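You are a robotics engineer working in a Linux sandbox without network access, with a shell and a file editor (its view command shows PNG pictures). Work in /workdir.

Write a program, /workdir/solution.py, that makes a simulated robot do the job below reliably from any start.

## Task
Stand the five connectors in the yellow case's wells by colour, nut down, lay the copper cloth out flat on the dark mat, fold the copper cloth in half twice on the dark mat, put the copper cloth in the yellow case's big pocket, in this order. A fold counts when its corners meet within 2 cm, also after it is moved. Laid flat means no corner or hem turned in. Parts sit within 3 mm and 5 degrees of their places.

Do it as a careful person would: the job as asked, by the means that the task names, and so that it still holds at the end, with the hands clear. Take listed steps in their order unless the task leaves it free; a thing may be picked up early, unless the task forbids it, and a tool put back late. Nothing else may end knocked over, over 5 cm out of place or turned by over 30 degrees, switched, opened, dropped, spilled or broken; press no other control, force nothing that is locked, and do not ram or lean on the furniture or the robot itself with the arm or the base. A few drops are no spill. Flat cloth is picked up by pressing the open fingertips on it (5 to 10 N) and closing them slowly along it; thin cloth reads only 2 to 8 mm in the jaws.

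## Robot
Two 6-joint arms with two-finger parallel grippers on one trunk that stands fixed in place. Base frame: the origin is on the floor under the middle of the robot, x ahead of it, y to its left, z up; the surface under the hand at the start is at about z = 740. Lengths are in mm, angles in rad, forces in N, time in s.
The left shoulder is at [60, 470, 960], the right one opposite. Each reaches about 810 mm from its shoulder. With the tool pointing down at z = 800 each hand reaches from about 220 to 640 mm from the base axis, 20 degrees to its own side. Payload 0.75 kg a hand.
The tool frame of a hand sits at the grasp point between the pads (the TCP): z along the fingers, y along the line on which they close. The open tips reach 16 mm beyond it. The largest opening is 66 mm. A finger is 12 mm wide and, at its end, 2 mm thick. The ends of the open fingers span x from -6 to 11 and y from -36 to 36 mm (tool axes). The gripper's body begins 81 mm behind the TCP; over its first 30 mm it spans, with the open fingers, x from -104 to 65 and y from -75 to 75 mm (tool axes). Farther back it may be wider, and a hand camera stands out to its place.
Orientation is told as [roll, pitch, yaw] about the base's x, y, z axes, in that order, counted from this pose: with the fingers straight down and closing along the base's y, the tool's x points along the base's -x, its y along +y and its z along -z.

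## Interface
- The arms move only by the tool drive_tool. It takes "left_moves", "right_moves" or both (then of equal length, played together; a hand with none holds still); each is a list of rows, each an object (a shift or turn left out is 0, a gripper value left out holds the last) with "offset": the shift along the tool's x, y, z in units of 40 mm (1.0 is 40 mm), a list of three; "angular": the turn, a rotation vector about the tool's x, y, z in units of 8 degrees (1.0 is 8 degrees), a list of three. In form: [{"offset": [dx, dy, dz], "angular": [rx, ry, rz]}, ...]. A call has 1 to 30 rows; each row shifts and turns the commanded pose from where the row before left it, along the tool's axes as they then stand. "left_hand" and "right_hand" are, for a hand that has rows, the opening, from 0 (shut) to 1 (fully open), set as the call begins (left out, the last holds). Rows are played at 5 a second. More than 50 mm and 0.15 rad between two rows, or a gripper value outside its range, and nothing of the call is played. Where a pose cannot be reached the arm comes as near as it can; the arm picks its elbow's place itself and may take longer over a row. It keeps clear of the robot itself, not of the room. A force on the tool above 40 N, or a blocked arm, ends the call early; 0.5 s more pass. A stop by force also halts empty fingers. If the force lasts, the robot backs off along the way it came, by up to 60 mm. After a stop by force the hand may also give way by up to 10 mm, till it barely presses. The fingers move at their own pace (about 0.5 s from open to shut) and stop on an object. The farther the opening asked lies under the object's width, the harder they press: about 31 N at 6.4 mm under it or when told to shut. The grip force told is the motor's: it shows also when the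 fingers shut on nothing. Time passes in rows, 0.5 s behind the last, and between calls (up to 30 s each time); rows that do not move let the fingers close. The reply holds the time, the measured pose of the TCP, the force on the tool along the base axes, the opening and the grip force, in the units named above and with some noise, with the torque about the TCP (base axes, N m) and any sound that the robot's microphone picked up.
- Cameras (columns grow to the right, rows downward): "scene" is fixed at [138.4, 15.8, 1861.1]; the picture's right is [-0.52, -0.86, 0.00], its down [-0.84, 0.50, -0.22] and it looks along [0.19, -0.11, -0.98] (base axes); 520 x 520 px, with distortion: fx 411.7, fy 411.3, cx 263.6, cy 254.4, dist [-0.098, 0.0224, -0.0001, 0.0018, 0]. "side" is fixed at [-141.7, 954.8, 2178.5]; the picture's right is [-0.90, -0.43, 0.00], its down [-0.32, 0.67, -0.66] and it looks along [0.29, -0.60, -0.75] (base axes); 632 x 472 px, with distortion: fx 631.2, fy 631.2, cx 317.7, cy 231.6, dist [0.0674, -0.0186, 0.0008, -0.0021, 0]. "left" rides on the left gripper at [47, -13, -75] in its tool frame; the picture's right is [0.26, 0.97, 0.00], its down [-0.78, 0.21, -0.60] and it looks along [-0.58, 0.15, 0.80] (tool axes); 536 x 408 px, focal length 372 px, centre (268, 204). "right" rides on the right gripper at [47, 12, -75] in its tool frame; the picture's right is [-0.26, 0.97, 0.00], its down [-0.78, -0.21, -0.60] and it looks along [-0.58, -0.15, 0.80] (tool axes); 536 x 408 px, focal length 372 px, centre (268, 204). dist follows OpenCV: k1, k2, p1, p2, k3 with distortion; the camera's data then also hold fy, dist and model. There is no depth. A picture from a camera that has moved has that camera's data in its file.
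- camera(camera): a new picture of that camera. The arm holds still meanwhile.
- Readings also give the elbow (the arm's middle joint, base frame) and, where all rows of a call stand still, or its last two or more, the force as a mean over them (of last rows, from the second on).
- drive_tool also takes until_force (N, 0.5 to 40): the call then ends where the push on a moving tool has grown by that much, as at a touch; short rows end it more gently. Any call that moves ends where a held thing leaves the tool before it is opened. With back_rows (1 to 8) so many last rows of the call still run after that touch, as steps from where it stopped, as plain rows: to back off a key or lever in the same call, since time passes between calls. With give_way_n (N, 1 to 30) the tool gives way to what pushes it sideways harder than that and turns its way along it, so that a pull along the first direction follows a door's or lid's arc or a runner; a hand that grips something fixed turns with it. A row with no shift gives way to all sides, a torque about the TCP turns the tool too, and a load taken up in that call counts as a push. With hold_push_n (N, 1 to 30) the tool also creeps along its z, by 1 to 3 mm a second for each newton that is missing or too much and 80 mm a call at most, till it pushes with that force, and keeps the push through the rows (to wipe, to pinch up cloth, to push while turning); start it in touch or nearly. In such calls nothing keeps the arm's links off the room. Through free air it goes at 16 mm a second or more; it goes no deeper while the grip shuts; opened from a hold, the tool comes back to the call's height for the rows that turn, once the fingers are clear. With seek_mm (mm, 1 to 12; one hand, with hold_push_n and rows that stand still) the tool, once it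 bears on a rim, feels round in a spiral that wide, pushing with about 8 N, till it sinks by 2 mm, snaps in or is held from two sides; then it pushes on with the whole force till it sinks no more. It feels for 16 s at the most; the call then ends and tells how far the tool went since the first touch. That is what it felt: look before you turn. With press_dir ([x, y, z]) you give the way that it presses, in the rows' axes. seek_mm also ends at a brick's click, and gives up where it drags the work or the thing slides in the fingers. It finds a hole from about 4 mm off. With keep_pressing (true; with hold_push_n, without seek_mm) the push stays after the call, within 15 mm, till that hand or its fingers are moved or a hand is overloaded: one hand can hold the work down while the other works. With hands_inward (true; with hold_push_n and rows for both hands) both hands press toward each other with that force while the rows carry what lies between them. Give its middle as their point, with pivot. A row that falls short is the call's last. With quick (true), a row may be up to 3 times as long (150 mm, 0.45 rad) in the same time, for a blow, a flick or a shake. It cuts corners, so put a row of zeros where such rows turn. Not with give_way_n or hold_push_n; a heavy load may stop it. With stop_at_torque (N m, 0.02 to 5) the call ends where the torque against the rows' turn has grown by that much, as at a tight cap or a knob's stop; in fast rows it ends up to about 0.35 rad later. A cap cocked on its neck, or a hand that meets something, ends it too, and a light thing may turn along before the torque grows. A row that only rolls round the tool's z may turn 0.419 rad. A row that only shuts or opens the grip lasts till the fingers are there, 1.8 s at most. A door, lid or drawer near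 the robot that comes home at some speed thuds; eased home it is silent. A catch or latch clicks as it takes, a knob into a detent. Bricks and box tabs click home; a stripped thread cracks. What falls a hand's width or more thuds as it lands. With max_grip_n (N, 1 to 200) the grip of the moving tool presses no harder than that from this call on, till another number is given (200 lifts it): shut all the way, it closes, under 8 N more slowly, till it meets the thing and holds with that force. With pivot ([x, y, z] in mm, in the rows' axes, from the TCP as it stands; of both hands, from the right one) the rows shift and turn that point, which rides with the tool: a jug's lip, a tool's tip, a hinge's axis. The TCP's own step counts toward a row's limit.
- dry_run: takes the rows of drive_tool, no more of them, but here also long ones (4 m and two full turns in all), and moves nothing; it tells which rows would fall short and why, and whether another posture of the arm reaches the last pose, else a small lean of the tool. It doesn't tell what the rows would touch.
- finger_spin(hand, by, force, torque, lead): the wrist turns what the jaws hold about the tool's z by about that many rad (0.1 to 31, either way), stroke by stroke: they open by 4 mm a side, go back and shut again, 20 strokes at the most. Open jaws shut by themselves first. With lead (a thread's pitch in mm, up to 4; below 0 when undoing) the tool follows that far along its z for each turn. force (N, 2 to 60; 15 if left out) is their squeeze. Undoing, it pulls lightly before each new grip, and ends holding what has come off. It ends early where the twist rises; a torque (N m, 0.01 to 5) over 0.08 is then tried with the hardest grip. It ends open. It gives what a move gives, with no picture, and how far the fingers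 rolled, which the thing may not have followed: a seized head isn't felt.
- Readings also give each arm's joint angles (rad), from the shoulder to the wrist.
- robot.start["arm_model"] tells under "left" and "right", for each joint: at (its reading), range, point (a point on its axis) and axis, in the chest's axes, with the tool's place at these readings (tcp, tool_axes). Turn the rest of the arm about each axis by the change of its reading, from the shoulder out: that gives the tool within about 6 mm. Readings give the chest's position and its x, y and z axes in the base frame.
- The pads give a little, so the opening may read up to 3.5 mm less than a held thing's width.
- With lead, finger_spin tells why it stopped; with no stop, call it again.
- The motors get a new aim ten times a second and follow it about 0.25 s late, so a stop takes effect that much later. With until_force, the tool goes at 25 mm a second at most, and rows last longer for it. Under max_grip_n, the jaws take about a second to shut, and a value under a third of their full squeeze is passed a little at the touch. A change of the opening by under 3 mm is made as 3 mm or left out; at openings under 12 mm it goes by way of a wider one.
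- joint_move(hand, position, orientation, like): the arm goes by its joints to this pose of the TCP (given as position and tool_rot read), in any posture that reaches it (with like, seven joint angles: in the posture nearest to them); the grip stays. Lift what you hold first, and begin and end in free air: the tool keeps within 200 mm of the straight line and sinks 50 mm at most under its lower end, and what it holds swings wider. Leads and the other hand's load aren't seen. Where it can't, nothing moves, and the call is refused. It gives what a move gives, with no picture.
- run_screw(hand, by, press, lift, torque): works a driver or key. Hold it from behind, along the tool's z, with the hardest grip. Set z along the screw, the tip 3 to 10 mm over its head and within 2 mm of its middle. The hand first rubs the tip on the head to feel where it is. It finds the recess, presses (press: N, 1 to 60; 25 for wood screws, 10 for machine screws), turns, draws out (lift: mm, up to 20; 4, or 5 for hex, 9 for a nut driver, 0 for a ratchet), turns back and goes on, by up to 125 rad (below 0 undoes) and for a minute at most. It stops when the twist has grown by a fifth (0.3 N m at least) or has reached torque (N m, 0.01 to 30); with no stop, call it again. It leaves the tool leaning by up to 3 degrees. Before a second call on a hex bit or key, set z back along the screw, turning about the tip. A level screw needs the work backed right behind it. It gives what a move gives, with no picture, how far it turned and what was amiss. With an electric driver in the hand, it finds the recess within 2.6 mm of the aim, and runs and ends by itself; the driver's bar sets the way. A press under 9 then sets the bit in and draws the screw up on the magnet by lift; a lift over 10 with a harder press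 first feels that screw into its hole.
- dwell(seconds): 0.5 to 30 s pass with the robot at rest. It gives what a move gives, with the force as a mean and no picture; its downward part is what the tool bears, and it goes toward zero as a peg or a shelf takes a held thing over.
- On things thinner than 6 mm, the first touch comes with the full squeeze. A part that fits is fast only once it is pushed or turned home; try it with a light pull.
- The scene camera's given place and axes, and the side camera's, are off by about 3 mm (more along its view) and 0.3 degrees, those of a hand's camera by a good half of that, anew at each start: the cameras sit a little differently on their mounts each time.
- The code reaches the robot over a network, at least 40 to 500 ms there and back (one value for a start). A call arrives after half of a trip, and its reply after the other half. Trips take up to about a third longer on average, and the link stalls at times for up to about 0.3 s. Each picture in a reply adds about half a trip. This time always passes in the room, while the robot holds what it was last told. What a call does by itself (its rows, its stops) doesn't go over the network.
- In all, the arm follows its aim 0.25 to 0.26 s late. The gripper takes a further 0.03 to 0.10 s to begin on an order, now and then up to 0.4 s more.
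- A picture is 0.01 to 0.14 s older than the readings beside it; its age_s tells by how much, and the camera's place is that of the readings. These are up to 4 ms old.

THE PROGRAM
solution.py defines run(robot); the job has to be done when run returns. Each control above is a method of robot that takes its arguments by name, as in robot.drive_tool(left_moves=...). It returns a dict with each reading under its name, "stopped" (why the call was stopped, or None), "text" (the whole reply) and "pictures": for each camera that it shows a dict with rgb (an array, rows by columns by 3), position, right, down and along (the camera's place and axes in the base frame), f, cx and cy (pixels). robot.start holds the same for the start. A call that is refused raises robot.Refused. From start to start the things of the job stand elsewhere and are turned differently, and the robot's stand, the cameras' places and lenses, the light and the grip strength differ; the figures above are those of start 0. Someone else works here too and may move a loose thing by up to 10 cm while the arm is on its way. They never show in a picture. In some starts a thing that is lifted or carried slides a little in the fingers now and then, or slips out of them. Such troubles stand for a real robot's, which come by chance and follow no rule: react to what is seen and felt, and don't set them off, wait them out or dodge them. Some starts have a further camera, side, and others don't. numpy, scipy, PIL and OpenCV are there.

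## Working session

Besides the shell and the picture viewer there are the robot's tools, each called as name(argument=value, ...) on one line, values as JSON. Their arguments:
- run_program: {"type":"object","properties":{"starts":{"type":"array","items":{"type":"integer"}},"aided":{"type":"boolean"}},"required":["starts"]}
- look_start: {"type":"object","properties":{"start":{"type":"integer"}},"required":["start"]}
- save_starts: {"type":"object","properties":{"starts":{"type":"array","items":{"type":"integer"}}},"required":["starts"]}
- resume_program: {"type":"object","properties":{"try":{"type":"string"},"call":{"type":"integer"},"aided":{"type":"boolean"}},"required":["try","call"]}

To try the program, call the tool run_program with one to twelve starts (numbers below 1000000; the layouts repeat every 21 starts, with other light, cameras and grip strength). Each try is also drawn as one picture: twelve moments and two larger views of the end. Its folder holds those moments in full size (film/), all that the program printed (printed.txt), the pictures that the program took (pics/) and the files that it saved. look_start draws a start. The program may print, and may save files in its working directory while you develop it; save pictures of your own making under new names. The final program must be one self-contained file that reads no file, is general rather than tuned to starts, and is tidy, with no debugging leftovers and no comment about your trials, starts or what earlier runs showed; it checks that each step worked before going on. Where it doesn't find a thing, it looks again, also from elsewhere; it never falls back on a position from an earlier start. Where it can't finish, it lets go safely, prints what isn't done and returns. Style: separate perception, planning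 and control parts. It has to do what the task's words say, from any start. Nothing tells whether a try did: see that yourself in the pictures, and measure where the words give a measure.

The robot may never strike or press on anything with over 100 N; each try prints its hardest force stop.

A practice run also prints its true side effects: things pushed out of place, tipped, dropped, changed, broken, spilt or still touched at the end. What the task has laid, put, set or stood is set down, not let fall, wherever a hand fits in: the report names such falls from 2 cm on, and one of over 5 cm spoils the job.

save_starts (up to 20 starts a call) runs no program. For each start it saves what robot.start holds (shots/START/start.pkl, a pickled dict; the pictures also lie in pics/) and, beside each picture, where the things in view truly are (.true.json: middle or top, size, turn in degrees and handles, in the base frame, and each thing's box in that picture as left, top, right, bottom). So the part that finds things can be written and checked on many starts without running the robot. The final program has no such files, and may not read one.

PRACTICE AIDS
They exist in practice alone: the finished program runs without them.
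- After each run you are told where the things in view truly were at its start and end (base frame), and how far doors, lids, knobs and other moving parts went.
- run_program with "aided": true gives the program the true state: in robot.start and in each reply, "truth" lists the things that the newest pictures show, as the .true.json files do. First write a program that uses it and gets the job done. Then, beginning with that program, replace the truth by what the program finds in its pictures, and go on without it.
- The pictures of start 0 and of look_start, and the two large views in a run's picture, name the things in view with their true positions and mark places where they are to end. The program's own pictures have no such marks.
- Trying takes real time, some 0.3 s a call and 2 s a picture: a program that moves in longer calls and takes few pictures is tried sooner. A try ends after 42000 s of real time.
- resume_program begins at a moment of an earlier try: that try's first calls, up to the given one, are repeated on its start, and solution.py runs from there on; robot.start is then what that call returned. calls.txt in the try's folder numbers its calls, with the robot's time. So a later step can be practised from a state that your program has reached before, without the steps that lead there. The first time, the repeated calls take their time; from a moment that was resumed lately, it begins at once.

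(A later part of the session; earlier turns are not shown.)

run_program(starts=[198,199,200,201,202,203,204,205,206,207,208,209], aided=true)

```text
start 198: the program ran to its end; ended at 297 s after 217 calls; force stops 0; side effects: none; picture: runs/077_start198/film.png
truly, at the start (base frame, mm): red attenuator middle [290.0, -597.0, 768.0], turned -3.0 degrees; orange attenuator middle [230.0, -367.0, 768.0], turned 110.0 degrees; blue attenuator middle [242.0, -275.0, 768.0], turned -104.0 degrees; white finned load middle [339.0, -549.0, 769.0], turned -81.0 degrees; green stub aerial middle [232.0, -323.0, 780.0], turned -105.0 degrees; copper cloth middle [467.0, 310.0, 759.0], its own corners [[514.0, 401.0, 744.0], [465.0, 325.0, 741.0], [407.0, 205.0, 741.0], [538.0, 373.0, 741.0]], 23% lying open; dark mat top [430.0, -30.0, 742.0], turned -90.0 degrees; yellow case's big pocket top [465.0, -375.0, 744.0], turned -90.0 degrees; yellow case middle [435.0, -375.0, 757.0], turned -90.0 degrees
truly, at the end (base frame, mm): red attenuator middle [307.0, -292.0, 778.0], turned 116.0 degrees; orange attenuator middle [312.0, -332.0, 778.0], turned -120.0 degrees; blue attenuator middle [315.0, -373.0, 778.0], turned -63.0 degrees; white finned load middle [320.0, -420.0, 779.0], turned -74.0 degrees; green stub aerial middle [323.0, -462.0, 790.0], turned 170.0 degrees; copper cloth middle [467.0, 310.0, 759.0], its own corners [[514.0, 401.0, 744.0], [465.0, 325.0, 741.0], [407.0, 205.0, 741.0], [538.0, 373.0, 741.0]], 23% lying open; dark mat top [430.0, -30.0, 742.0], turned -90.0 degrees; yellow case's big pocket top [458.0, -362.0, 744.0], turned -85.0 degrees; yellow case middle [428.0, -365.0, 757.0], turned -85.0 degrees
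sw sb so sr p sg END[] t296

start 199: the program ran to its end; ended at 335 s after 179 calls; force stops 0; side effects: none; picture: runs/077_start199/film.png
truly, at the start (base frame, mm): red attenuator middle [260.0, -394.0, 768.0], turned -94.0 degrees; orange attenuator middle [312.0, -530.0, 768.0], turned 177.0 degrees; blue attenuator middle [238.0, -268.0, 768.0], turned -89.0 degrees; white finned load middle [295.0, -595.0, 769.0], turned 68.0 degrees; green stub aerial middle [258.0, -349.0, 780.0], turned -85.0 degrees; copper cloth middle [457.0, 287.0, 759.0], its own corners [[515.0, 366.0, 754.0], [463.0, 298.0, 741.0], [391.0, 174.0, 743.0], [511.0, 325.0, 747.0]], 21% lying open; dark mat top [430.0, -30.0, 742.0], turned -90.0 degrees; yellow case's big pocket top [465.0, -375.0, 744.0], turned -90.0 degrees; yellow case middle [435.0, -375.0, 757.0], turned -90.0 degrees
truly, at the end (base frame, mm): red attenuator middle [327.0, -288.0, 778.0], turned -95.0 degrees; orange attenuator middle [327.0, -329.0, 778.0], turned -85.0 degrees; blue attenuator middle [326.0, -370.0, 778.0], turned -13.0 degrees; white finned load middle [326.0, -417.0, 779.0], turned 69.0 degrees; green stub aerial middle [326.0, -460.0, 790.0], turned -18.0 degrees; copper cloth middle [457.0, 287.0, 759.0], its own corners [[515.0, 366.0, 754.0], [463.0, 298.0, 741.0], [391.0, 174.0, 743.0], [511.0, 325.0, 747.0]], 21% lying open; dark mat top [430.0, -30.0, 742.0], turned -90.0 degrees; yellow case's big pocket top [470.0, -374.0, 744.0], turned -90.0 degrees; yellow case middle [439.0, -374.0, 757.0], turned -90.0 degrees
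sw sb so sr sg END[] t334

start 200: the program ran to its end; ended at 331 s after 237 calls; force stops 0; side effects: none; picture: runs/077_start200/film.png
truly, at the start (base frame, mm): red attenuator middle [337.0, -535.0, 768.0], turned -47.0 degrees; orange attenuator middle [242.0, -434.0, 768.0], turned 10.0 degrees; blue attenuator middle [241.0, -276.0, 768.0], turned -82.0 degrees; white finned load middle [252.0, -501.0, 769.0], turned -94.0 degrees; green stub aerial middle [251.0, -336.0, 780.0], turned -102.0 degrees; copper cloth middle [482.0, 247.0, 759.0], its own corners [[527.0, 341.0, 746.0], [482.0, 265.0, 741.0], [417.0, 141.0, 743.0], [543.0, 295.0, 741.0]], 22% lying open; dark mat top [430.0, -30.0, 742.0], turned -90.0 degrees; yellow case's big pocket top [465.0, -375.0, 744.0], turned -90.0 degrees; yellow case middle [435.0, -375.0, 757.0], turned -90.0 degrees
truly, at the end (base frame, mm): red attenuator middle [320.0, -289.0, 778.0], turned 52.0 degrees; orange attenuator middle [320.0, -331.0, 778.0], turned 84.0 degrees; blue attenuator middle [320.0, -371.0, 778.0], turned -84.0 degrees; white finned load middle [321.0, -418.0, 779.0], turned -7.0 degrees; green stub aerial middle [321.0, -462.0, 790.0], turned -102.0 degrees; copper cloth middle [482.0, 247.0, 759.0], its own corners [[527.0, 341.0, 746.0], [482.0, 265.0, 741.0], [417.0, 141.0, 743.0], [543.0, 295.0, 741.0]], 22% lying open; dark mat top [430.0, -30.0, 742.0], turned -90.0 degrees; yellow case's big pocket top [464.0, -374.0, 744.0], turned -90.0 degrees; yellow case middle [434.0, -374.0, 757.0], turned -90.0 degrees
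sw ! sb so sr sg uw dw dw sw END[] t331

start 201: the program ran to its end; ended at 301 s after 187 calls; force stops 0; side effects: none; picture: runs/077_start201/film.png
truly, at the start (base frame, mm): red attenuator middle [469.0, -588.0, 768.0], turned -82.0 degrees; orange attenuator middle [304.0, -462.0, 768.0], turned -126.0 degrees; blue attenuator middle [280.0, -304.0, 768.0], turned -98.0 degrees; white finned load middle [301.0, -533.0, 769.0], turned 56.0 degrees; green stub aerial middle [291.0, -406.0, 780.0], turned -31.0 degrees; copper cloth middle [393.0, 267.0, 758.0], its own corners [[489.0, 307.0, 744.0], [394.0, 281.0, 741.0], [291.0, 200.0, 741.0], [454.0, 246.0, 741.0]], 21% lying open; dark mat top [480.0, -30.0, 742.0], turned -90.0 degrees; yellow case's big pocket top [515.0, -375.0, 744.0], turned -90.0 degrees; yellow case middle [485.0, -375.0, 757.0], turned -90.0 degrees
truly, at the end (base frame, mm): red attenuator middle [371.0, -294.0, 778.0], turned 19.0 degrees; orange attenuator middle [372.0, -335.0, 778.0], turned -47.0 degrees; blue attenuator middle [372.0, -376.0, 778.0], turned -49.0 degrees; white finned load middle [372.0, -423.0, 779.0], turned 57.0 degrees; green stub aerial middle [373.0, -466.0, 790.0], turned 44.0 degrees; copper cloth middle [393.0, 267.0, 758.0], its own corners [[489.0, 307.0, 744.0], [394.0, 281.0, 741.0], [291.0, 200.0, 741.0], [454.0, 246.0, 741.0]], 21% lying open; dark mat top [480.0, -30.0, 742.0], turned -90.0 degrees; yellow case's big pocket top [515.0, -378.0, 744.0], turned -90.0 degrees; yellow case middle [485.0, -378.0, 757.0], turned -90.0 degrees
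sw sb so sr sg END[] t300

start 202: the program ran to its end; ended at 487 s after 274 calls; force stops 0; side effects: kit stub is still touched; picture: runs/077_start202/film.png
truly, at the start (base frame, mm): red attenuator middle [382.0, -639.0, 768.0], turned 45.0 degrees; orange attenuator middle [238.0, -474.0, 768.0], turned -114.0 degrees; blue attenuator middle [256.0, -267.0, 768.0], turned -92.0 degrees; white finned load middle [406.0, -537.0, 769.0], turned 21.0 degrees; green stub aerial middle [242.0, -375.0, 780.0], turned -101.0 degrees; copper cloth middle [429.0, 324.0, 758.0], its own corners [[467.0, 413.0, 741.0], [422.0, 339.0, 741.0], [369.0, 225.0, 741.0], [512.0, 363.0, 742.0]], 22% lying open; dark mat top [430.0, -30.0, 742.0], turned -90.0 degrees; yellow case's big pocket top [465.0, -375.0, 744.0], turned -90.0 degrees; yellow case middle [435.0, -375.0, 757.0], turned -90.0 degrees
truly, at the end (base frame, mm): red attenuator middle [323.0, -290.0, 778.0], turned 159.0 degrees; orange attenuator middle [323.0, -332.0, 778.0], turned -33.0 degrees; blue attenuator middle [323.0, -372.0, 778.0], turned -19.0 degrees; white finned load middle [323.0, -420.0, 779.0], turned 24.0 degrees; green stub aerial middle [206.0, -387.0, 774.0], turned -100.0 degrees; copper cloth middle [429.0, 324.0, 758.0], its own corners [[467.0, 413.0, 741.0], [422.0, 339.0, 741.0], [369.0, 225.0, 741.0], [512.0, 363.0, 742.0]], 22% lying open; dark mat top [430.0, -30.0, 742.0], turned -90.0 degrees; yellow case's big pocket top [466.0, -376.0, 744.0], turned -90.0 degrees; yellow case middle [436.0, -376.0, 757.0], turned -90.0 degrees
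sw sb so sr sg ! END['green'] t486

start 203: the program ran to its end; ended at 373 s after 245 calls; force stops 0; side effects: none; picture: runs/077_start203/film.png
truly, at the start (base frame, mm): red attenuator middle [244.0, -377.0, 768.0], turned -74.0 degrees; orange attenuator middle [248.0, -592.0, 768.0], turned -97.0 degrees; blue attenuator middle [243.0, -326.0, 768.0], turned -105.0 degrees; white finned load middle [352.0, -581.0, 769.0], turned -120.0 degrees; green stub aerial middle [245.0, -510.0, 780.0], turned 135.0 degrees; copper cloth middle [427.0, 292.0, 763.0], its own corners [[503.0, 345.0, 752.0], [426.0, 291.0, 741.0], [346.0, 194.0, 741.0], [490.0, 332.0, 756.0]], 19% lying open; dark mat top [430.0, -80.0, 742.0], turned -90.0 degrees; yellow case's big pocket top [465.0, -425.0, 744.0], turned -90.0 degrees; yellow case middle [435.0, -425.0, 757.0], turned -90.0 degrees
truly, at the end (base frame, mm): red attenuator middle [324.0, -337.0, 778.0], turned -10.0 degrees; orange attenuator middle [324.0, -379.0, 778.0], turned -172.0 degrees; blue attenuator middle [323.0, -419.0, 778.0], turned -107.0 degrees; white finned load middle [323.0, -466.0, 779.0], turned 91.0 degrees; green stub aerial middle [323.0, -509.0, 790.0], turned 133.0 degrees; copper cloth middle [427.0, 292.0, 763.0], its own corners [[503.0, 345.0, 752.0], [426.0, 291.0, 741.0], [346.0, 194.0, 741.0], [490.0, 332.0, 756.0]], 19% lying open; dark mat top [430.0, -80.0, 742.0], turned -90.0 degrees; yellow case's big pocket top [467.0, -423.0, 744.0], turned -90.0 degrees; yellow case middle [436.0, -423.0, 757.0], turned -90.0 degrees
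sw ! sb so sr sg uw dw dw sw END[] t372

start 204: the program ran to its end; ended at 268 s after 186 calls; force stops 0; side effects: none; picture: runs/077_start204/film.png
truly, at the start (base frame, mm): red attenuator middle [328.0, -551.0, 768.0], turned 80.0 degrees; orange attenuator middle [241.0, -596.0, 768.0], turned 32.0 degrees; blue attenuator middle [259.0, -270.0, 768.0], turned 103.0 degrees; white finned load middle [235.0, -507.0, 769.0], turned -177.0 degrees; green stub aerial middle [228.0, -436.0, 780.0], turned -93.0 degrees; copper cloth middle [465.0, 301.0, 760.0], its own corners [[540.0, 359.0, 752.0], [464.0, 313.0, 741.0], [378.0, 220.0, 741.0], [533.0, 325.0, 741.0]], 19% lying open; dark mat top [430.0, -30.0, 742.0], turned -90.0 degrees; yellow case's big pocket top [465.0, -375.0, 744.0], turned -90.0 degrees; yellow case middle [435.0, -375.0, 757.0], turned -90.0 degrees; leaflet middle [748.0, -94.0, 873.0], turned -90.0 degrees
truly, at the end (base frame, mm): red attenuator middle [323.0, -290.0, 778.0], turned -178.0 degrees; orange attenuator middle [323.0, -330.0, 778.0], turned 117.0 degrees; blue attenuator middle [323.0, -371.0, 778.0], turned 179.0 degrees; white finned load middle [323.0, -418.0, 779.0], turned -175.0 degrees; green stub aerial middle [324.0, -462.0, 790.0], turned 175.0 degrees; copper cloth middle [465.0, 301.0, 760.0], its own corners [[540.0, 359.0, 752.0], [464.0, 313.0, 741.0], [378.0, 220.0, 741.0], [533.0, 325.0, 741.0]], 19% lying open; dark mat top [430.0, -30.0, 742.0], turned -90.0 degrees; yellow case's big pocket top [467.0, -375.0, 744.0], turned -90.0 degrees; yellow case middle [436.0, -375.0, 757.0], turned -90.0 degrees
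sw sb so sr sg END[] t267

start 205: the program ran to its end; ended at 271 s after 194 calls; force stops 0; side effects: none; picture: runs/077_start205/film.png
truly, at the start (base frame, mm): red attenuator middle [294.0, -475.0, 768.0], turned -116.0 degrees; orange attenuator middle [305.0, -538.0, 768.0], turned 105.0 degrees; blue attenuator middle [309.0, -394.0, 768.0], turned 92.0 degrees; white finned load middle [421.0, -603.0, 769.0], turned -90.0 degrees; green stub aerial middle [362.0, -641.0, 780.0], turned 141.0 degrees; copper cloth middle [434.0, 265.0, 760.0], its own corners [[520.0, 312.0, 750.0], [436.0, 271.0, 741.0], [339.0, 178.0, 741.0], [493.0, 280.0, 748.0]], 19% lying open; dark mat top [480.0, -80.0, 742.0], turned -90.0 degrees; yellow case's big pocket top [515.0, -425.0, 744.0], turned -90.0 degrees; yellow case middle [485.0, -425.0, 757.0], turned -90.0 degrees
truly, at the end (base frame, mm): red attenuator middle [372.0, -339.0, 778.0], turned -35.0 degrees; orange attenuator middle [373.0, -381.0, 778.0], turned 37.0 degrees; blue attenuator middle [373.0, -421.0, 778.0], turned 174.0 degrees; white finned load middle [373.0, -469.0, 779.0], turned -89.0 degrees; green stub aerial middle [373.0, -512.0, 790.0], turned 80.0 degrees; copper cloth middle [434.0, 265.0, 760.0], its own corners [[520.0, 312.0, 750.0], [436.0, 271.0, 741.0], [339.0, 178.0, 741.0], [493.0, 280.0, 748.0]], 19% lying open; dark mat top [480.0, -80.0, 742.0], turned -90.0 degrees; yellow case's big pocket top [516.0, -425.0, 744.0], turned -90.0 degrees; yellow case middle [485.0, -425.0, 757.0], turned -90.0 degrees
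sw sb so sr sg END[] t271

start 206: the program ran to its end; ended at 653 s after 370 calls; force stops 0; side effects: none; picture: runs/077_start206/film.png
truly, at the start (base frame, mm): red attenuator middle [238.0, -486.0, 768.0], turned 147.0 degrees; orange attenuator middle [244.0, -547.0, 768.0], turned 110.0 degrees; blue attenuator middle [258.0, -327.0, 768.0], turned -118.0 degrees; white finned load middle [318.0, -577.0, 769.0], turned -95.0 degrees; green stub aerial middle [233.0, -383.0, 780.0], turned -77.0 degrees; copper cloth middle [446.0, 259.0, 759.0], its own corners [[481.0, 358.0, 755.0], [448.0, 268.0, 741.0], [406.0, 142.0, 741.0], [494.0, 313.0, 741.0]], 19% lying open; dark mat top [430.0, -80.0, 742.0], turned -90.0 degrees; yellow case's big pocket top [465.0, -425.0, 744.0], turned -90.0 degrees; yellow case middle [435.0, -425.0, 757.0], turned -90.0 degrees
truly, at the end (base frame, mm): red attenuator middle [321.0, -339.0, 778.0], turned -152.0 degrees; orange attenuator middle [321.0, -380.0, 778.0], turned 105.0 degrees; blue attenuator middle [223.0, -417.0, 750.0], turned -59.0 degrees; white finned load middle [322.0, -468.0, 779.0], turned -94.0 degrees; green stub aerial middle [322.0, -511.0, 790.0], turned 120.0 degrees; copper cloth middle [446.0, 259.0, 759.0], its own corners [[481.0, 358.0, 755.0], [448.0, 268.0, 741.0], [406.0, 142.0, 741.0], [494.0, 313.0, 741.0]], 19% lying open; dark mat top [430.0, -80.0, 742.0], turned -90.0 degrees; yellow case's big pocket top [465.0, -423.0, 744.0], turned -90.0 degrees; yellow case middle [435.0, -423.0, 757.0], turned -90.0 degrees
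sw sb ! so sr ! sg ! dg ! sb ! sr ug dg dg ! sb ! ug dg sg TIME t653

start 207: the program ran to its end; ended at 389 s after 263 calls; force stops 0; side effects: none; picture: runs/077_start207/film.png
truly, at the start (base frame, mm): red attenuator middle [328.0, -505.0, 768.0], turned 9.0 degrees; orange attenuator middle [275.0, -492.0, 768.0], turned 2.0 degrees; blue attenuator middle [241.0, -216.0, 768.0], turned -95.0 degrees; white finned load middle [422.0, -517.0, 769.0], turned 180.0 degrees; green stub aerial middle [250.0, -301.0, 780.0], turned 69.0 degrees; copper cloth middle [376.0, 340.0, 760.0], its own corners [[441.0, 421.0, 741.0], [361.0, 351.0, 741.0], [284.0, 285.0, 741.0], [455.0, 352.0, 741.0]], 21% lying open; dark mat top [430.0, 20.0, 742.0], turned -90.0 degrees; yellow case's big pocket top [465.0, -325.0, 744.0], turned -90.0 degrees; yellow case middle [435.0, -325.0, 757.0], turned -90.0 degrees; leaflet middle [772.0, -65.0, 873.0], turned -89.0 degrees
truly, at the end (base frame, mm): red attenuator middle [322.0, -241.0, 778.0], turned 11.0 degrees; orange attenuator middle [321.0, -282.0, 778.0], turned -168.0 degrees; blue attenuator middle [322.0, -323.0, 778.0], turned -19.0 degrees; white finned load middle [322.0, -370.0, 779.0], turned -177.0 degrees; green stub aerial middle [322.0, -414.0, 790.0], turned 117.0 degrees; copper cloth middle [376.0, 340.0, 760.0], its own corners [[441.0, 421.0, 741.0], [361.0, 351.0, 741.0], [284.0, 285.0, 741.0], [455.0, 352.0, 741.0]], 21% lying open; dark mat top [430.0, 20.0, 742.0], turned -90.0 degrees; yellow case's big pocket top [465.0, -326.0, 744.0], turned -90.0 degrees; yellow case middle [435.0, -326.0, 757.0], turned -90.0 degrees
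sw sb so ! sr sg uo do ! uo do do so END[] t389

start 208: the program ran to its end; ended at 526 s after 278 calls; force stops 0; side effects: kit pad blue on the floor; picture: runs/077_start208/film.png
truly, at the start (base frame, mm): red attenuator middle [233.0, -478.0, 768.0], turned 39.0 degrees; orange attenuator middle [247.0, -398.0, 768.0], turned -79.0 degrees; blue attenuator middle [223.0, -313.0, 768.0], turned -94.0 degrees; white finned load middle [384.0, -555.0, 769.0], turned 66.0 degrees; green stub aerial middle [242.0, -560.0, 780.0], turned 35.0 degrees; copper cloth middle [353.0, 261.0, 761.0], its own corners [[437.0, 315.0, 753.0], [353.0, 275.0, 741.0], [264.0, 173.0, 743.0], [426.0, 274.0, 741.0]], 18% lying open; dark mat top [430.0, -30.0, 742.0], turned -90.0 degrees; yellow case's big pocket top [465.0, -375.0, 744.0], turned -90.0 degrees; yellow case middle [435.0, -375.0, 757.0], turned -90.0 degrees
truly, at the end (base frame, mm): red attenuator middle [321.0, -291.0, 778.0], turned 128.0 degrees; orange attenuator middle [322.0, -331.0, 778.0], turned -80.0 degrees; blue attenuator middle [-1060.0, -116.0, 10.0], turned -150.0 degrees; white finned load middle [323.0, -420.0, 779.0], turned 66.0 degrees; green stub aerial middle [323.0, -462.0, 790.0], turned -52.0 degrees; copper cloth middle [353.0, 261.0, 761.0], its own corners [[437.0, 315.0, 753.0], [353.0, 275.0, 741.0], [264.0, 173.0, 743.0], [426.0, 274.0, 741.0]], 18% lying open; dark mat top [430.0, -30.0, 742.0], turned -90.0 degrees; yellow case's big pocket top [466.0, -375.0, 744.0], turned -90.0 degrees; yellow case middle [435.0, -375.0, 757.0], turned -90.0 degrees
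sw sb ! so sr sg END['blue'] t525

start 209: the program ran to its end; ended at 460 s after 296 calls; force stops 0; side effects: none; picture: runs/077_start209/film.png
truly, at the start (base frame, mm): red attenuator middle [308.0, -556.0, 768.0], turned 43.0 degrees; orange attenuator middle [226.0, -360.0, 768.0], turned -122.0 degrees; blue attenuator middle [222.0, -280.0, 768.0], turned -91.0 degrees; white finned load middle [253.0, -453.0, 769.0], turned -92.0 degrees; green stub aerial middle [261.0, -313.0, 780.0], turned 127.0 degrees; copper cloth middle [410.0, 294.0, 760.0], its own corners [[469.0, 370.0, 744.0], [405.0, 307.0, 741.0], [325.0, 206.0, 741.0], [484.0, 346.0, 741.0]], 21% lying open; dark mat top [430.0, -30.0, 742.0], turned -90.0 degrees; yellow case's big pocket top [465.0, -375.0, 744.0], turned -90.0 degrees; yellow case middle [435.0, -375.0, 757.0], turned -90.0 degrees
truly, at the end (base frame, mm): red attenuator middle [316.0, -292.0, 778.0], turned 146.0 degrees; orange attenuator middle [316.0, -334.0, 778.0], turned -120.0 degrees; blue attenuator middle [317.0, -374.0, 778.0], turned -120.0 degrees; white finned load middle [317.0, -421.0, 779.0], turned -88.0 degrees; green stub aerial middle [318.0, -464.0, 790.0], turned 34.0 degrees; copper cloth middle [410.0, 294.0, 760.0], its own corners [[469.0, 370.0, 744.0], [405.0, 307.0, 741.0], [325.0, 206.0, 741.0], [484.0, 346.0, 741.0]], 21% lying open; dark mat top [430.0, -30.0, 742.0], turned -90.0 degrees; yellow case's big pocket top [460.0, -376.0, 744.0], turned -89.0 degrees; yellow case middle [430.0, -376.0, 757.0], turned -89.0 degrees
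sw sb p p p ! db sb ! so sr sg ub db sb END[] t459
```

```bash
cd /workdir/runs; for s in 202 208; do echo == $s; grep -v 'text:' 077_start$s/log.txt | cut -c1-260 | tail -42; done
```

```text
== 202
   [195] note {} | true y[436,-376,757][740.0, 774.0]
   [197] note {} | true y[436,-376,757][740.0, 774.0]
   [199] note {} | true y[436,-376,757][740.0, 774.0]
   [201] note {} | true y[436,-376,757][740.0, 774.0]
   [203] note {} | true y[436,-376,757][740.0, 774.0]
   [205] note {} | true y[436,-376,757][740.0, 774.0]
   [208] note {} | true y[436,-376,757][740.0, 774.0]
   [208] loose {} seated ['blue', 'orange', 'red', 'white']
   [210] note {} | true y[436,-376,757][740.0, 774.0]
   [212] note {} | true y[436,-376,757][740.0, 774.0]
   [214] note {} | true y[436,-376,757][740.0, 774.0]
   [216] note {} | true y[436,-376,757][740.0, 774.0]
   [218] note {} | true y[436,-376,757][740.0, 774.0]
   [220] note {} | true y[436,-376,757][740.0, 774.0]
   [222] note {} | true y[436,-376,757][740.0, 774.0]
   [224] note {} | true y[436,-376,757][740.0, 774.0]
   [226] note {} | true y[436,-376,757][740.0, 774.0]
   [228] note {} | true y[436,-376,757][740.0, 774.0]
   [230] note {} | true y[436,-376,757][740.0, 774.0]
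   [232] note {} | true y[436,-376,757][740.0, 774.0]
   [234] note {} | true y[436,-376,757][740.0, 774.0]
   [236] note {} | true y[436,-376,757][740.0, 774.0]
   [238] note {} | true y[436,-376,757][740.0, 774.0]
   [241] note {} | true y[436,-376,757][740.0, 774.0]
   [241] loose {} seated ['blue', 'orange', 'red', 'white']
   [243] note {} | true y[436,-376,757][740.0, 774.0]
   [245] note {} | true y[436,-376,757][740.0, 774.0]
   [247] note {} | true y[436,-376,757][740.0, 774.0]
   [249] note {} | true y[436,-376,757][740.0, 774.0]
   [251] note {} | true y[436,-376,757][740.0, 774.0]
   [253] note {} | true y[436,-376,757][740.0, 774.0]
   [255] note {} | true y[436,-376,757][740.0, 774.0]
   [257] note {} | true y[436,-376,757][740.0, 774.0]
   [259] note {} | true y[436,-376,757][740.0, 774.0]
   [261] note {} | true y[436,-376,757][740.0, 774.0]
   [263] note {} | true y[436,-376,757][740.0, 774.0]
   [265] note {} | true y[436,-376,757][740.0, 774.0]
   [267] note {} | true y[436,-376,757][740.0, 774.0]
   [269] note {} | true y[436,-376,757][740.0, 774.0]
   [271] note {} | true y[436,-376,757][740.0, 774.0]
   [274] note {} | true y[436,-376,757][740.0, 774.0]
   [274] loose {} seated ['blue', 'orange', 'red', 'white']
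== 208
  342 s: seat green
[185] SEAT t=341 green
   [195] picked [238,-562,787] [-2,-3,0] gap 15.4 held [-2.3,0.0,47.4]
   [197] carried, low 820
   [201] aim held [-3.3,-1.7,45.2] [4,0] case [431.0,-376.4] depth -21
   [204] mouth [0.7,-0.5,3.6] yaw -89
   [208] pressed depth 20.8
   truth ([323.0, -462.0, 790.0], [750.0, 830.0]) well [319,-465]
   [214] note {} | true y[435,-375,757][740.0, 774.0]
   [216] note {} | true y[435,-375,757][740.0, 774.0]
   [218] note {} | true y[435,-375,757][740.0, 774.0]
   [220] note {} | true y[435,-375,757][740.0, 774.0]
   [222] note {} | true y[435,-375,757][740.0, 774.0]
   [224] note {} | true y[435,-375,757][740.0, 774.0]
   [226] note {} | true y[435,-375,757][740.0, 774.0]
   [228] note {} | true y[435,-375,757][740.0, 774.0]
   [230] note {} | true y[435,-375,757][740.0, 774.0]
   [232] note {} | true y[435,-375,757][740.0, 774.0]
   [234] note {} | true y[435,-375,757][740.0, 774.0]
   [236] note {} | true y[435,-375,757][740.0, 774.0]
   [238] note {} | true y[435,-375,757][740.0, 774.0]
   [240] note {} | true y[435,-375,757][740.0, 774.0]
   [242] note {} | true y[435,-375,757][740.0, 774.0]
   [245] note {} | true y[435,-375,757][740.0, 774.0]
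   [245] loose {} seated ['green', 'orange', 'red', 'white']
   [247] note {} | true y[435,-375,757][740.0, 774.0]
   [249] note {} | true y[435,-375,757][740.0, 774.0]
   [251] note {} | true y[435,-375,757][740.0, 774.0]
   [253] note {} | true y[435,-375,757][740.0, 774.0]
   [255] note {} | true y[435,-375,757][740.0, 774.0]
   [257] note {} | true y[435,-375,757][740.0, 774.0]
   [259] note {} | true y[435,-375,757][740.0, 774.0]
   [261] note {} | true y[435,-375,757][740.0, 774.0]
   [263] note {} | true y[435,-375,757][740.0, 774.0]
   [265] note {} | true y[435,-375,757][740.0, 774.0]
   [267] note {} | true y[435,-375,757][740.0, 774.0]
   [269] note {} | true y[435,-375,757][740.0, 774.0]
   [271] note {} | true y[435,-375,757][740.0, 774.0]
   [273] note {} | true y[435,-375,757][740.0, 774.0]
   [275] note {} | true y[435,-375,757][740.0, 774.0]
   [278] note {} | true y[435,-375,757][740.0, 774.0]
   [278] loose {} seated ['green', 'orange', 'red', 'white']
```

```bash
cd /workdir/runs; for s in 206; do echo == $s; cat 077_start$s/log.txt | cut -c1-280 ; done
```

```text
== 206
mat [426.39 -84.55  -0.  ] case [ 429.67 -429.62   -0.  ]
   [41] note {'blue': ('[253,-331,740]', 'up', 0.96), 'green': ('[228,-387,740]', 'up', 1.0), 'orange': ('[238,-552,740]', 'up', 0.78), 'red': ('[232,-491,740]', 'up', 0.93)} | true y[435,-425,757][740.0, 774.0]
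   [43] note {'blue': ('[253,-331,740]', 'up', 0.96), 'green': ('[228,-387,740]', 'up', 1.0), 'orange': ('[238,-552,740]', 'up', 0.78), 'red': ('[232,-491,740]', 'up', 0.93), 'white': ('[311,-581,740]', 'up', 0.98)} | true y[435,-425,757][740.0, 774.0]
   [43] loose {'blue': ('[253,-331,740]', 'up', 0.96), 'green': ('[228,-387,740]', 'up', 1.0), 'orange': ('[238,-552,740]', 'up', 0.78), 'red': ('[232,-491,740]', 'up', 0.93), 'white': ('[311,-581,740]', 'up', 0.98)} seated []
   83 s: seat white
[43] SEAT t=82 white
   [53] picked [311,-580,788] [-64,0,0] gap 30.4 held [-0.2,-0.1,48.4]
   [55] carried, low 790
   [57] aim held [-0.2,-0.6,49.5] [0,0] case [429.7,-429.2] depth -16
   [60] mouth [0.6,0.8,3.3] yaw -65
   [65] pressed depth 23.2
   truth ([323.0, -468.0, 779.0], [750.0, 808.0]) well [317,-472]
  123 s: seat blue
[69] SEAT t=123 blue
   [79] picked [253,-330,788] [-4,0,0] gap 18.9 held [-0.4,0.0,47.7]
  [80] stopped: stopped in row 5 (right hand): the held thing left the tool; the commanded pose is now the measured one
  [80] text: ['stopped in row 5 (right hand): the held thing left the tool; the commanded pose is now the measured one']
   [80] SETBACK the hand was stopped on its way
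  139 s: the hand was stopped on its way
   [80] recover held True gap 0.0 at [246,-334,839]
   [86] note {'blue': ('[245,-339,740]', 'up', 0.95), 'green': ('[228,-387,740]', 'up', 1.0), 'orange': ('[239,-552,740]', 'up', 0.8), 'red': ('[232,-491,740]', 'up', 0.86)} | true y[436,-424,757][740.0, 774.0]
   [86] loose {'blue': ('[245,-339,740]', 'up', 0.95), 'green': ('[228,-387,740]', 'up', 1.0), 'orange': ('[239,-552,740]', 'up', 0.8), 'red': ('[232,-491,740]', 'up', 0.86)} seated ['white']
  150 s: seat orange
[86] SEAT t=150 orange
   [96] picked [239,-551,788] [0,-2,0] gap 18.9 held [-0.8,-0.2,47.6]
   [98] carried, low 811
   [102] aim held [-0.8,-1.3,48.5] [2,0] case [430.5,-429.1] depth -18
   [105] mouth [-0.1,0.4,3.4] yaw 0
   [110] pressed depth 23.4
   truth ([321.0, -379.0, 778.0], [750.0, 806.0]) well [317,-384]
  193 s: seat red
[114] SEAT t=192 red
   [124] picked [231,-490,787] [-2,-6,1] gap 18.5 held [-6.0,-0.2,47.1]
  [125] stopped: stopped in row 6 (right hand): the held thing left the tool; the commanded pose is now the measured one
  [125] text: ['stopped in row 6 (right hand): the held thing left the tool; the commanded pose is now the measured one']
   [125] SETBACK the hand was stopped on its way
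  207 s: the hand was stopped on its way
   [125] recover held True gap 0.0 at [223,-489,840]
   [131] note {'blue': ('[246,-339,740]', 'up', 1.0), 'green': ('[228,-387,740]', 'up', 1.0), 'red': ('[219,-487,740]', 'up', 0.85)} | true y[435,-423,757][740.0, 774.0]
   [131] loose {'blue': ('[246,-339,740]', 'up', 1.0), 'green': ('[228,-387,740]', 'up', 1.0), 'red': ('[219,-487,740]', 'up', 0.85)} seated ['orange', 'white']
  218 s: seat green
[131] SEAT t=217 green
   [141] picked [227,-387,788] [-14,-11,3] gap 15.4 held [-10.0,-0.0,46.4]
   [143] carried, low 821
   [147] SETBACK the green connector has turned in the fingers
  244 s: the green connector has turned in the fingers
   [147] recover held True gap 11.5 at [319,-514,841]
[147] SET_DOWN t=244 green True
   [149] carried, low 818
  [154] stopped: stopped in row 4 (right hand): the held thing left the tool; the commanded pose is now the measured one
  [154] text: ['stopped in row 4 (right hand): the held thing left the tool; the commanded pose is now the measured one']
   [154] SETBACK the way is blocked
   [160] note {'blue': ('[245,-339,740]', 'up', 0.91), 'red': ('[219,-488,740]', 'up', 0.91)} | true y[435,-423,757][740.0, 774.0]
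   [162] note {'blue': ('[245,-339,740]', 'up', 0.91), 'red': ('[219,-488,740]', 'up', 0.91)} | true y[435,-423,757][740.0, 774.0]
   [164] note {'blue': ('[245,-339,740]', 'up', 0.91), 'red': ('[219,-488,740]', 'up', 0.91)} | true y[435,-423,757][740.0, 774.0]
   [166] note {'blue': ('[245,-339,740]', 'up', 0.91), 'red': ('[219,-488,740]', 'up', 0.91)} | true y[435,-423,757][740.0, 774.0]
   [168] note {'blue': ('[245,-339,740]', 'up', 0.91), 'red': ('[219,-488,740]', 'up', 0.91), 'green': ('[433,-145,752]', -138, 0.9)} | true y[435,-423,757][740.0, 774.0]
   [168] loose {'blue': ('[245,-339,740]', 'up', 0.91), 'red': ('[219,-488,740]', 'up', 0.91), 'green': ('[433,-145,752]', -138, 0.9)} seated ['orange', 'white']
  289 s: seat blue
[168] SEAT t=288 blue
   [178] picked [246,-339,788] [20,0,0] gap 18.9 held [0.1,-0.1,47.8]
  [179] stopped: stopped in row 5 (right hand): the held thing left the tool; the commanded pose is now the measured one
  [179] text: ['stopped in row 5 (right hand): the held thing left the tool; the commanded pose is now the measured one']
   [179] SETBACK the hand was stopped on its way
  308 s: the hand was stopped on its way
   [179] recover held True gap 0.0 at [239,-344,840]
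   [185] note {'blue': ('[239,-344,740]', 'up', 0.86), 'red': ('[219,-488,740]', 'up', 0.88)} | true y[435,-423,757][740.0, 774.0]
   [187] note {'blue': ('[239,-344,740]', 'up', 0.86), 'red': ('[219,-488,740]', 'up', 0.88)} | true y[435,-423,757][740.0, 774.0]
   [189] note {'blue': ('[239,-344,740]', 'up', 0.86), 'red': ('[219,-488,740]', 'up', 0.88)} | true y[435,-423,757][740.0, 774.0]
   [191] note {'blue': ('[239,-344,740]', 'up', 0.86), 'red': ('[219,-488,740]', 'up', 0.88)} | true y[435,-423,757][740.0, 774.0]
   [193] note {'blue': ('[239,-344,740]', 'up', 0.86), 'red': ('[219,-488,740]', 'up', 0.88), 'green': ('[433,-144,752]', -138, 0.91)} | true y[435,-423,757][740.0, 774.0]
   [193] loose {'blue': ('[239,-344,740]', 'up', 0.86), 'red': ('[219,-488,740]', 'up', 0.88), 'green': ('[433,-144,752]', -138, 0.91)} seated ['orange', 'white']
  338 s: seat red
[193] SEAT t=337 red
   [203] picked [219,-488,788] [-1,-15,0] gap 18.5 held [-12.7,0.0,46.0]
   [205] carried, low 811
   [209] aim held [-13.2,-0.1,47.0] [14,0] case [429.9,-428.2] depth -19
   [212] mouth [-0.3,0.2,3.6] yaw 75
   [217] pressed depth 23.1
   truth ([321.0, -339.0, 778.0], [750.0, 806.0]) well [316,-344]
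  381 s: stand_up green
[221] STAND_UP t=380 green
   [233] picked [456,-123,759] [42,0,0] gap 15.7 held [33.8,0.1,6.5]
[233] SET_DOWN t=396 green False
   [236] carried, low 835
   [255] picked [379,-164,760] [-33,39,-26] gap 15.4 held [-27.3,-1.4,37.0]
[255] SET_DOWN t=435 green True
  [257] stopped: stopped in row 4 (right hand): the held thing left the tool; the commanded pose is now the measured one
  [257] text: ['stopped in row 4 (right hand): the held thing left the tool; the commanded pose is now the measured one']
   [257] SETBACK the hand was stopped on its way
  439 s: the hand was stopped on its way
   [257] recover held True gap 0.0 at [382,-173,844]
   [263] note {'blue': ('[239,-344,740]', 'up', 0.96)} | true y[434,-424,757][740.0, 774.0]
   [265] note {'blue': ('[239,-344,740]', 'up', 0.96)} | true y[434,-424,757][740.0, 774.0]
   [267] note {'blue': ('[239,-344,740]', 'up', 0.96)} | true y[434,-424,757][740.0, 774.0]
   [269] note {'blue': ('[239,-344,740]', 'up', 0.96)} | true y[434,-424,757][740.0, 774.0]
   [271] note {'blue': ('[239,-344,740]', 'up', 0.96), 'green': ('[408,-187,748]', -25, 0.82)} | true y[434,-424,757][740.0, 774.0]
   [271] loose {'blue': ('[239,-344,740]', 'up', 0.96), 'green': ('[408,-187,748]', -25, 0.82)} seated ['orange', 'red', 'white']
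  468 s: seat blue
[271] SEAT t=468 blue
   [281] picked [239,-344,788] [0,-1,0] gap 18.5 held [-0.4,0.1,48.0]
  [283] stopped: stopped in row 7 (right hand): the held thing left the tool; the commanded pose is now the measured one
  [283] text: ['stopped in row 7 (right hand): the held thing left the tool; the commanded pose is now the measured one']
   [283] SETBACK the hand was stopped on its way
  489 s: the hand was stopped on its way
   [283] recover held True gap 0.0 at [265,-423,838]
   [289] note {'blue': ('[243,-407,749]', 30, 0.62)} | true y[434,-424,757][740.0, 774.0]
   [291] note {'blue': ('[243,-407,749]', 30, 0.62)} | true y[434,-424,757][740.0, 774.0]
   [293] note {'blue': ('[243,-407,749]', 30, 0.62)} | true y[434,-424,757][740.0, 774.0]
   [295] note {'blue': ('[243,-407,749]', 30, 0.62)} | true y[434,-424,757][740.0, 774.0]
   [297] note {'blue': ('[243,-407,749]', 30, 0.62), 'green': ('[407,-189,751]', -30, 0.86)} | true y[434,-424,757][740.0, 774.0]
   [299] note {'blue': ('[243,-407,749]', 30, 0.62), 'green': ('[409,-188,748]', -26, 0.92)} | true y[434,-424,757][740.0, 774.0]
   [301] note {'blue': ('[243,-407,749]', 30, 0.62), 'green': ('[409,-188,748]', -26, 0.92)} | true y[434,-424,757][740.0, 774.0]
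   [303] note {'blue': ('[243,-407,749]', 30, 0.62), 'green': ('[409,-188,748]', -26, 0.92)} | true y[434,-424,757][740.0, 774.0]
   [305] note {'blue': ('[243,-407,749]', 30, 0.62), 'green': ('[409,-188,748]', -26, 0.92)} | true y[434,-424,757][740.0, 774.0]
   [307] note {'blue': ('[243,-407,749]', 30, 0.62), 'green': ('[409,-188,748]', -26, 0.92)} | true y[434,-424,757][740.0, 774.0]
   [309] note {'blue': ('[243,-407,749]', 30, 0.62), 'green': ('[409,-188,748]', -26, 0.92)} | true y[434,-424,757][740.0, 774.0]
   [311] note {'blue': ('[243,-407,749]', 30, 0.62), 'green': ('[409,-188,748]', -26, 0.92)} | true y[434,-424,757][740.0, 774.0]
   [313] note {'blue': ('[243,-407,749]', 30, 0.62), 'green': ('[409,-188,748]', -26, 0.92)} | true y[434,-424,757][740.0, 774.0]
   [315] note {'blue': ('[243,-407,749]', 30, 0.62), 'green': ('[409,-188,748]', -26, 0.92)} | true y[434,-424,757][740.0, 774.0]
   [317] note {'blue': ('[243,-407,749]', 30, 0.62), 'green': ('[409,-188,748]', -26, 0.92)} | true y[434,-424,757][740.0, 774.0]
   [320] note {'blue': ('[243,-407,749]', 30, 0.62), 'green': ('[409,-188,748]', -26, 0.92)} | true y[434,-424,757][740.0, 774.0]
   [320] loose {'blue': ('[243,-407,749]', 30, 0.62), 'green': ('[409,-188,748]', -26, 0.92)} seated ['orange', 'red', 'white']
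  570 s: stand_up green
[320] STAND_UP t=570 green
   [332] picked [363,-166,759] [-30,41,-23] gap 15.4 held [-27.8,-1.6,37.6]
[332] SET_DOWN t=592 green True
   [334] carried, low 830
  608 s: seat green
[341] SEAT t=608 green
   [351] picked [393,-167,792] [42,0,0] gap 15.7 held [-0.2,0.1,47.3]
   [354] carried, low 824
   [358] aim held [-0.2,0.7,47.7] [0,0] case [429.1,-428.6] depth -18
   [361] mouth [-0.0,-0.4,2.7] yaw 90
   [366] pressed depth 21.0
   truth ([322.0, -511.0, 790.0], [750.0, 830.0]) well [316,-515]
  653 s: stand_up blue
```

```bash
cd /workdir/runs; echo == 202; grep -v 'note {} ' 077_start202/log.txt | cut -c1-260 | tail -22; echo == 208;  grep -v 'note {} ' 077_start208/log.txt | cut -c1-260 | head -30; ls 077_start202/pics | sed -n 40,70p | tr '\n' ' '; ls 077_start202/film
```

```text
== 202
   [125] pressed depth 23.4
   truth ([323.0, -332.0, 778.0], [750.0, 806.0]) well [319,-332]
  210 s: seat red
[129] SEAT t=209 red
   [139] picked [378,-641,788] [-29,0,0] gap 18.6 held [-0.3,0.0,48.0]
   [142] carried, low 787
   [143] aim held [-0.4,1.0,46.3] [0,0] case [432.8,-375.6] depth -16
   [149] aim held [-0.4,0.9,46.7] [0,0] case [432.5,-376.2] depth -21
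   [152] mouth [0.5,0.6,2.7] yaw 84
   [156] pressed depth 22.7
   truth ([323.0, -290.0, 778.0], [750.0, 806.0]) well [320,-291]
  256 s: seat green
[160] SEAT t=255 green
   [170] picked [240,-375,788] [3,-2,0] gap 15.4 held [-1.2,-0.2,47.8]
  [171] stopped: stopped in row 8 (right hand): the held thing left the tool; the commanded pose is now the measured one
  [171] text: ['stopped in row 8 (right hand): the held thing left the tool; the commanded pose is now the measured one']
   [171] SETBACK the hand was stopped on its way
  275 s: the hand was stopped on its way
   [171] recover held True gap 0.0 at [233,-377,873]
   [208] loose {} seated ['blue', 'orange', 'red', 'white']
   [241] loose {} seated ['blue', 'orange', 'red', 'white']
   [274] loose {} seated ['blue', 'orange', 'red', 'white']
== 208
mat [427.35 -32.79  -0.  ] case [ 431.46 -377.87   -0.  ]
   [41] note {'blue': ('[220,-316,740]', 'up', 0.87), 'orange': ('[243,-401,740]', 'up', 0.89), 'red': ('[229,-481,740]', 'up', 0.89)} | true y[435,-375,757][740.0, 774.0]
   [43] note {'blue': ('[220,-316,740]', 'up', 0.87), 'orange': ('[243,-401,740]', 'up', 0.89), 'red': ('[229,-481,740]', 'up', 0.89), 'green': ('[237,-562,740]', 'up', 1.0), 'white': ('[378,-556,740]', 'up', 0.97)} | true y[435,-375,757][740.0, 774.0]
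   [43] loose {'blue': ('[220,-316,740]', 'up', 0.87), 'orange': ('[243,-401,740]', 'up', 0.89), 'red': ('[229,-481,740]', 'up', 0.89), 'green': ('[237,-562,740]', 'up', 1.0), 'white': ('[378,-556,740]', 'up', 0.97)} seated []
   89 s: seat white
[43] SEAT t=88 white
   [53] picked [378,-558,790] [-15,0,0] gap 30.6 held [-0.1,0.1,49.6]
   [55] carried, low 788
   [57] aim held [-0.2,-0.1,49.2] [0,0] case [431.2,-377.5] depth -17
   [60] mouth [1.0,1.1,3.8] yaw -15
   [65] pressed depth 21.7
   truth ([324.0, -419.0, 779.0], [750.0, 808.0]) well [319,-421]
  130 s: seat blue
[69] SEAT t=130 blue
   [79] picked [219,-316,787] [4,-15,-1] gap 18.3 held [-13.4,0.2,45.2]
  [80] stopped: stopped in row 5 (right hand): the held thing left the tool; the commanded pose is now the measured one
  [80] text: ['stopped in row 5 (right hand): the held thing left the tool; the commanded pose is now the measured one']
   [80] SETBACK the hand was stopped on its way
  148 s: the hand was stopped on its way
   [80] recover held True gap 0.0 at [212,-320,839]
  [81] text: ['heard: thud, thud, thud, thud']
   [86] note {'orange': ('[244,-401,740]', 'up', 0.77), 'red': ('[229,-481,740]', 'up', 0.83)} | true y[436,-375,757][740.0, 774.0]
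   [88] note {'orange': ('[244,-401,740]', 'up', 0.77), 'red': ('[229,-481,740]', 'up', 0.83), 'green': ('[237,-562,740]', 'up', 1.0)} | true y[436,-375,757][740.0, 774.0]
   [90] note {'orange': ('[244,-401,740]', 'up', 0.77), 'red': ('[229,-481,740]', 'up', 0.83), 'green': ('[237,-562,740]', 'up', 1.0)} | true y[436,-375,757][740.0, 774.0]
   [92] note {'orange': ('[244,-401,740]', 'up', 0.77), 'red': ('[229,-480,740]', 'up', 0.84), 'green': ('[237,-562,740]', 'up', 1.0)} | true y[436,-375,757][740.0, 774.0]
   [94] note {'orange': ('[244,-401,740]', 'up', 0.77), 'red': ('[229,-480,740]', 'up', 0.84), 'green': ('[237,-562,740]', 'up', 1.0)} | true y[436,-375,757][740.0, 774.0]
   [96] note {'orange': ('[244,-401,740]', 'up', 0.77), 'red': ('[229,-480,740]', 'up', 0.84), 'green': ('[237,-562,740]', 'up', 1.0)} | true y[436,-375,757][740.0, 774.0]
   [98] note {'orange': ('[244,-401,740]', 'up', 0.77), 'red': ('[229,-480,740]', 'up', 0.84), 'green': ('[237,-562,740]', 'up', 1.0)} | true y[436,-375,757][740.0, 774.0]
   [100] note {'orange': ('[244,-401,740]', 'up', 0.77), 'red': ('[229,-480,740]', 'up', 0.84), 'green': ('[237,-562,740]', 'up', 1.0)} | true y[436,-375,757][740.0, 774.0]
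   [102] note {'orange': ('[244,-401,740]', 'up', 0.77), 'red': ('[229,-480,740]', 'up', 0.84), 'green': ('[237,-562,740]', 'up', 1.0)} | true y[436,-375,757][740.0, 774.0]
040_right.png 042_right.json 042_right.png 045_right.json 045_right.png 047_right.json 047_right.png 051_right.json 051_right.png 054_right.json 054_right.png 057_right.json 057_right.png 060_right.json 060_right.png 073_right.json 073_right.png 087_right.json 087_right.png 090_right.json 090_right.png 093_right.json 093_right.png 104_right.json 104_right.png 111_right.json 111_right.png 124_right.json 124_right.png 127_right.json 127_right.png 00_0s.png
01_11s.png
02_39s.png
03_65s.png
04_97s.png
05_121s.png
06_162s.png
07_205s.png
08_254s.png
09_315s.png
10_396s.png
11_487s.png
```

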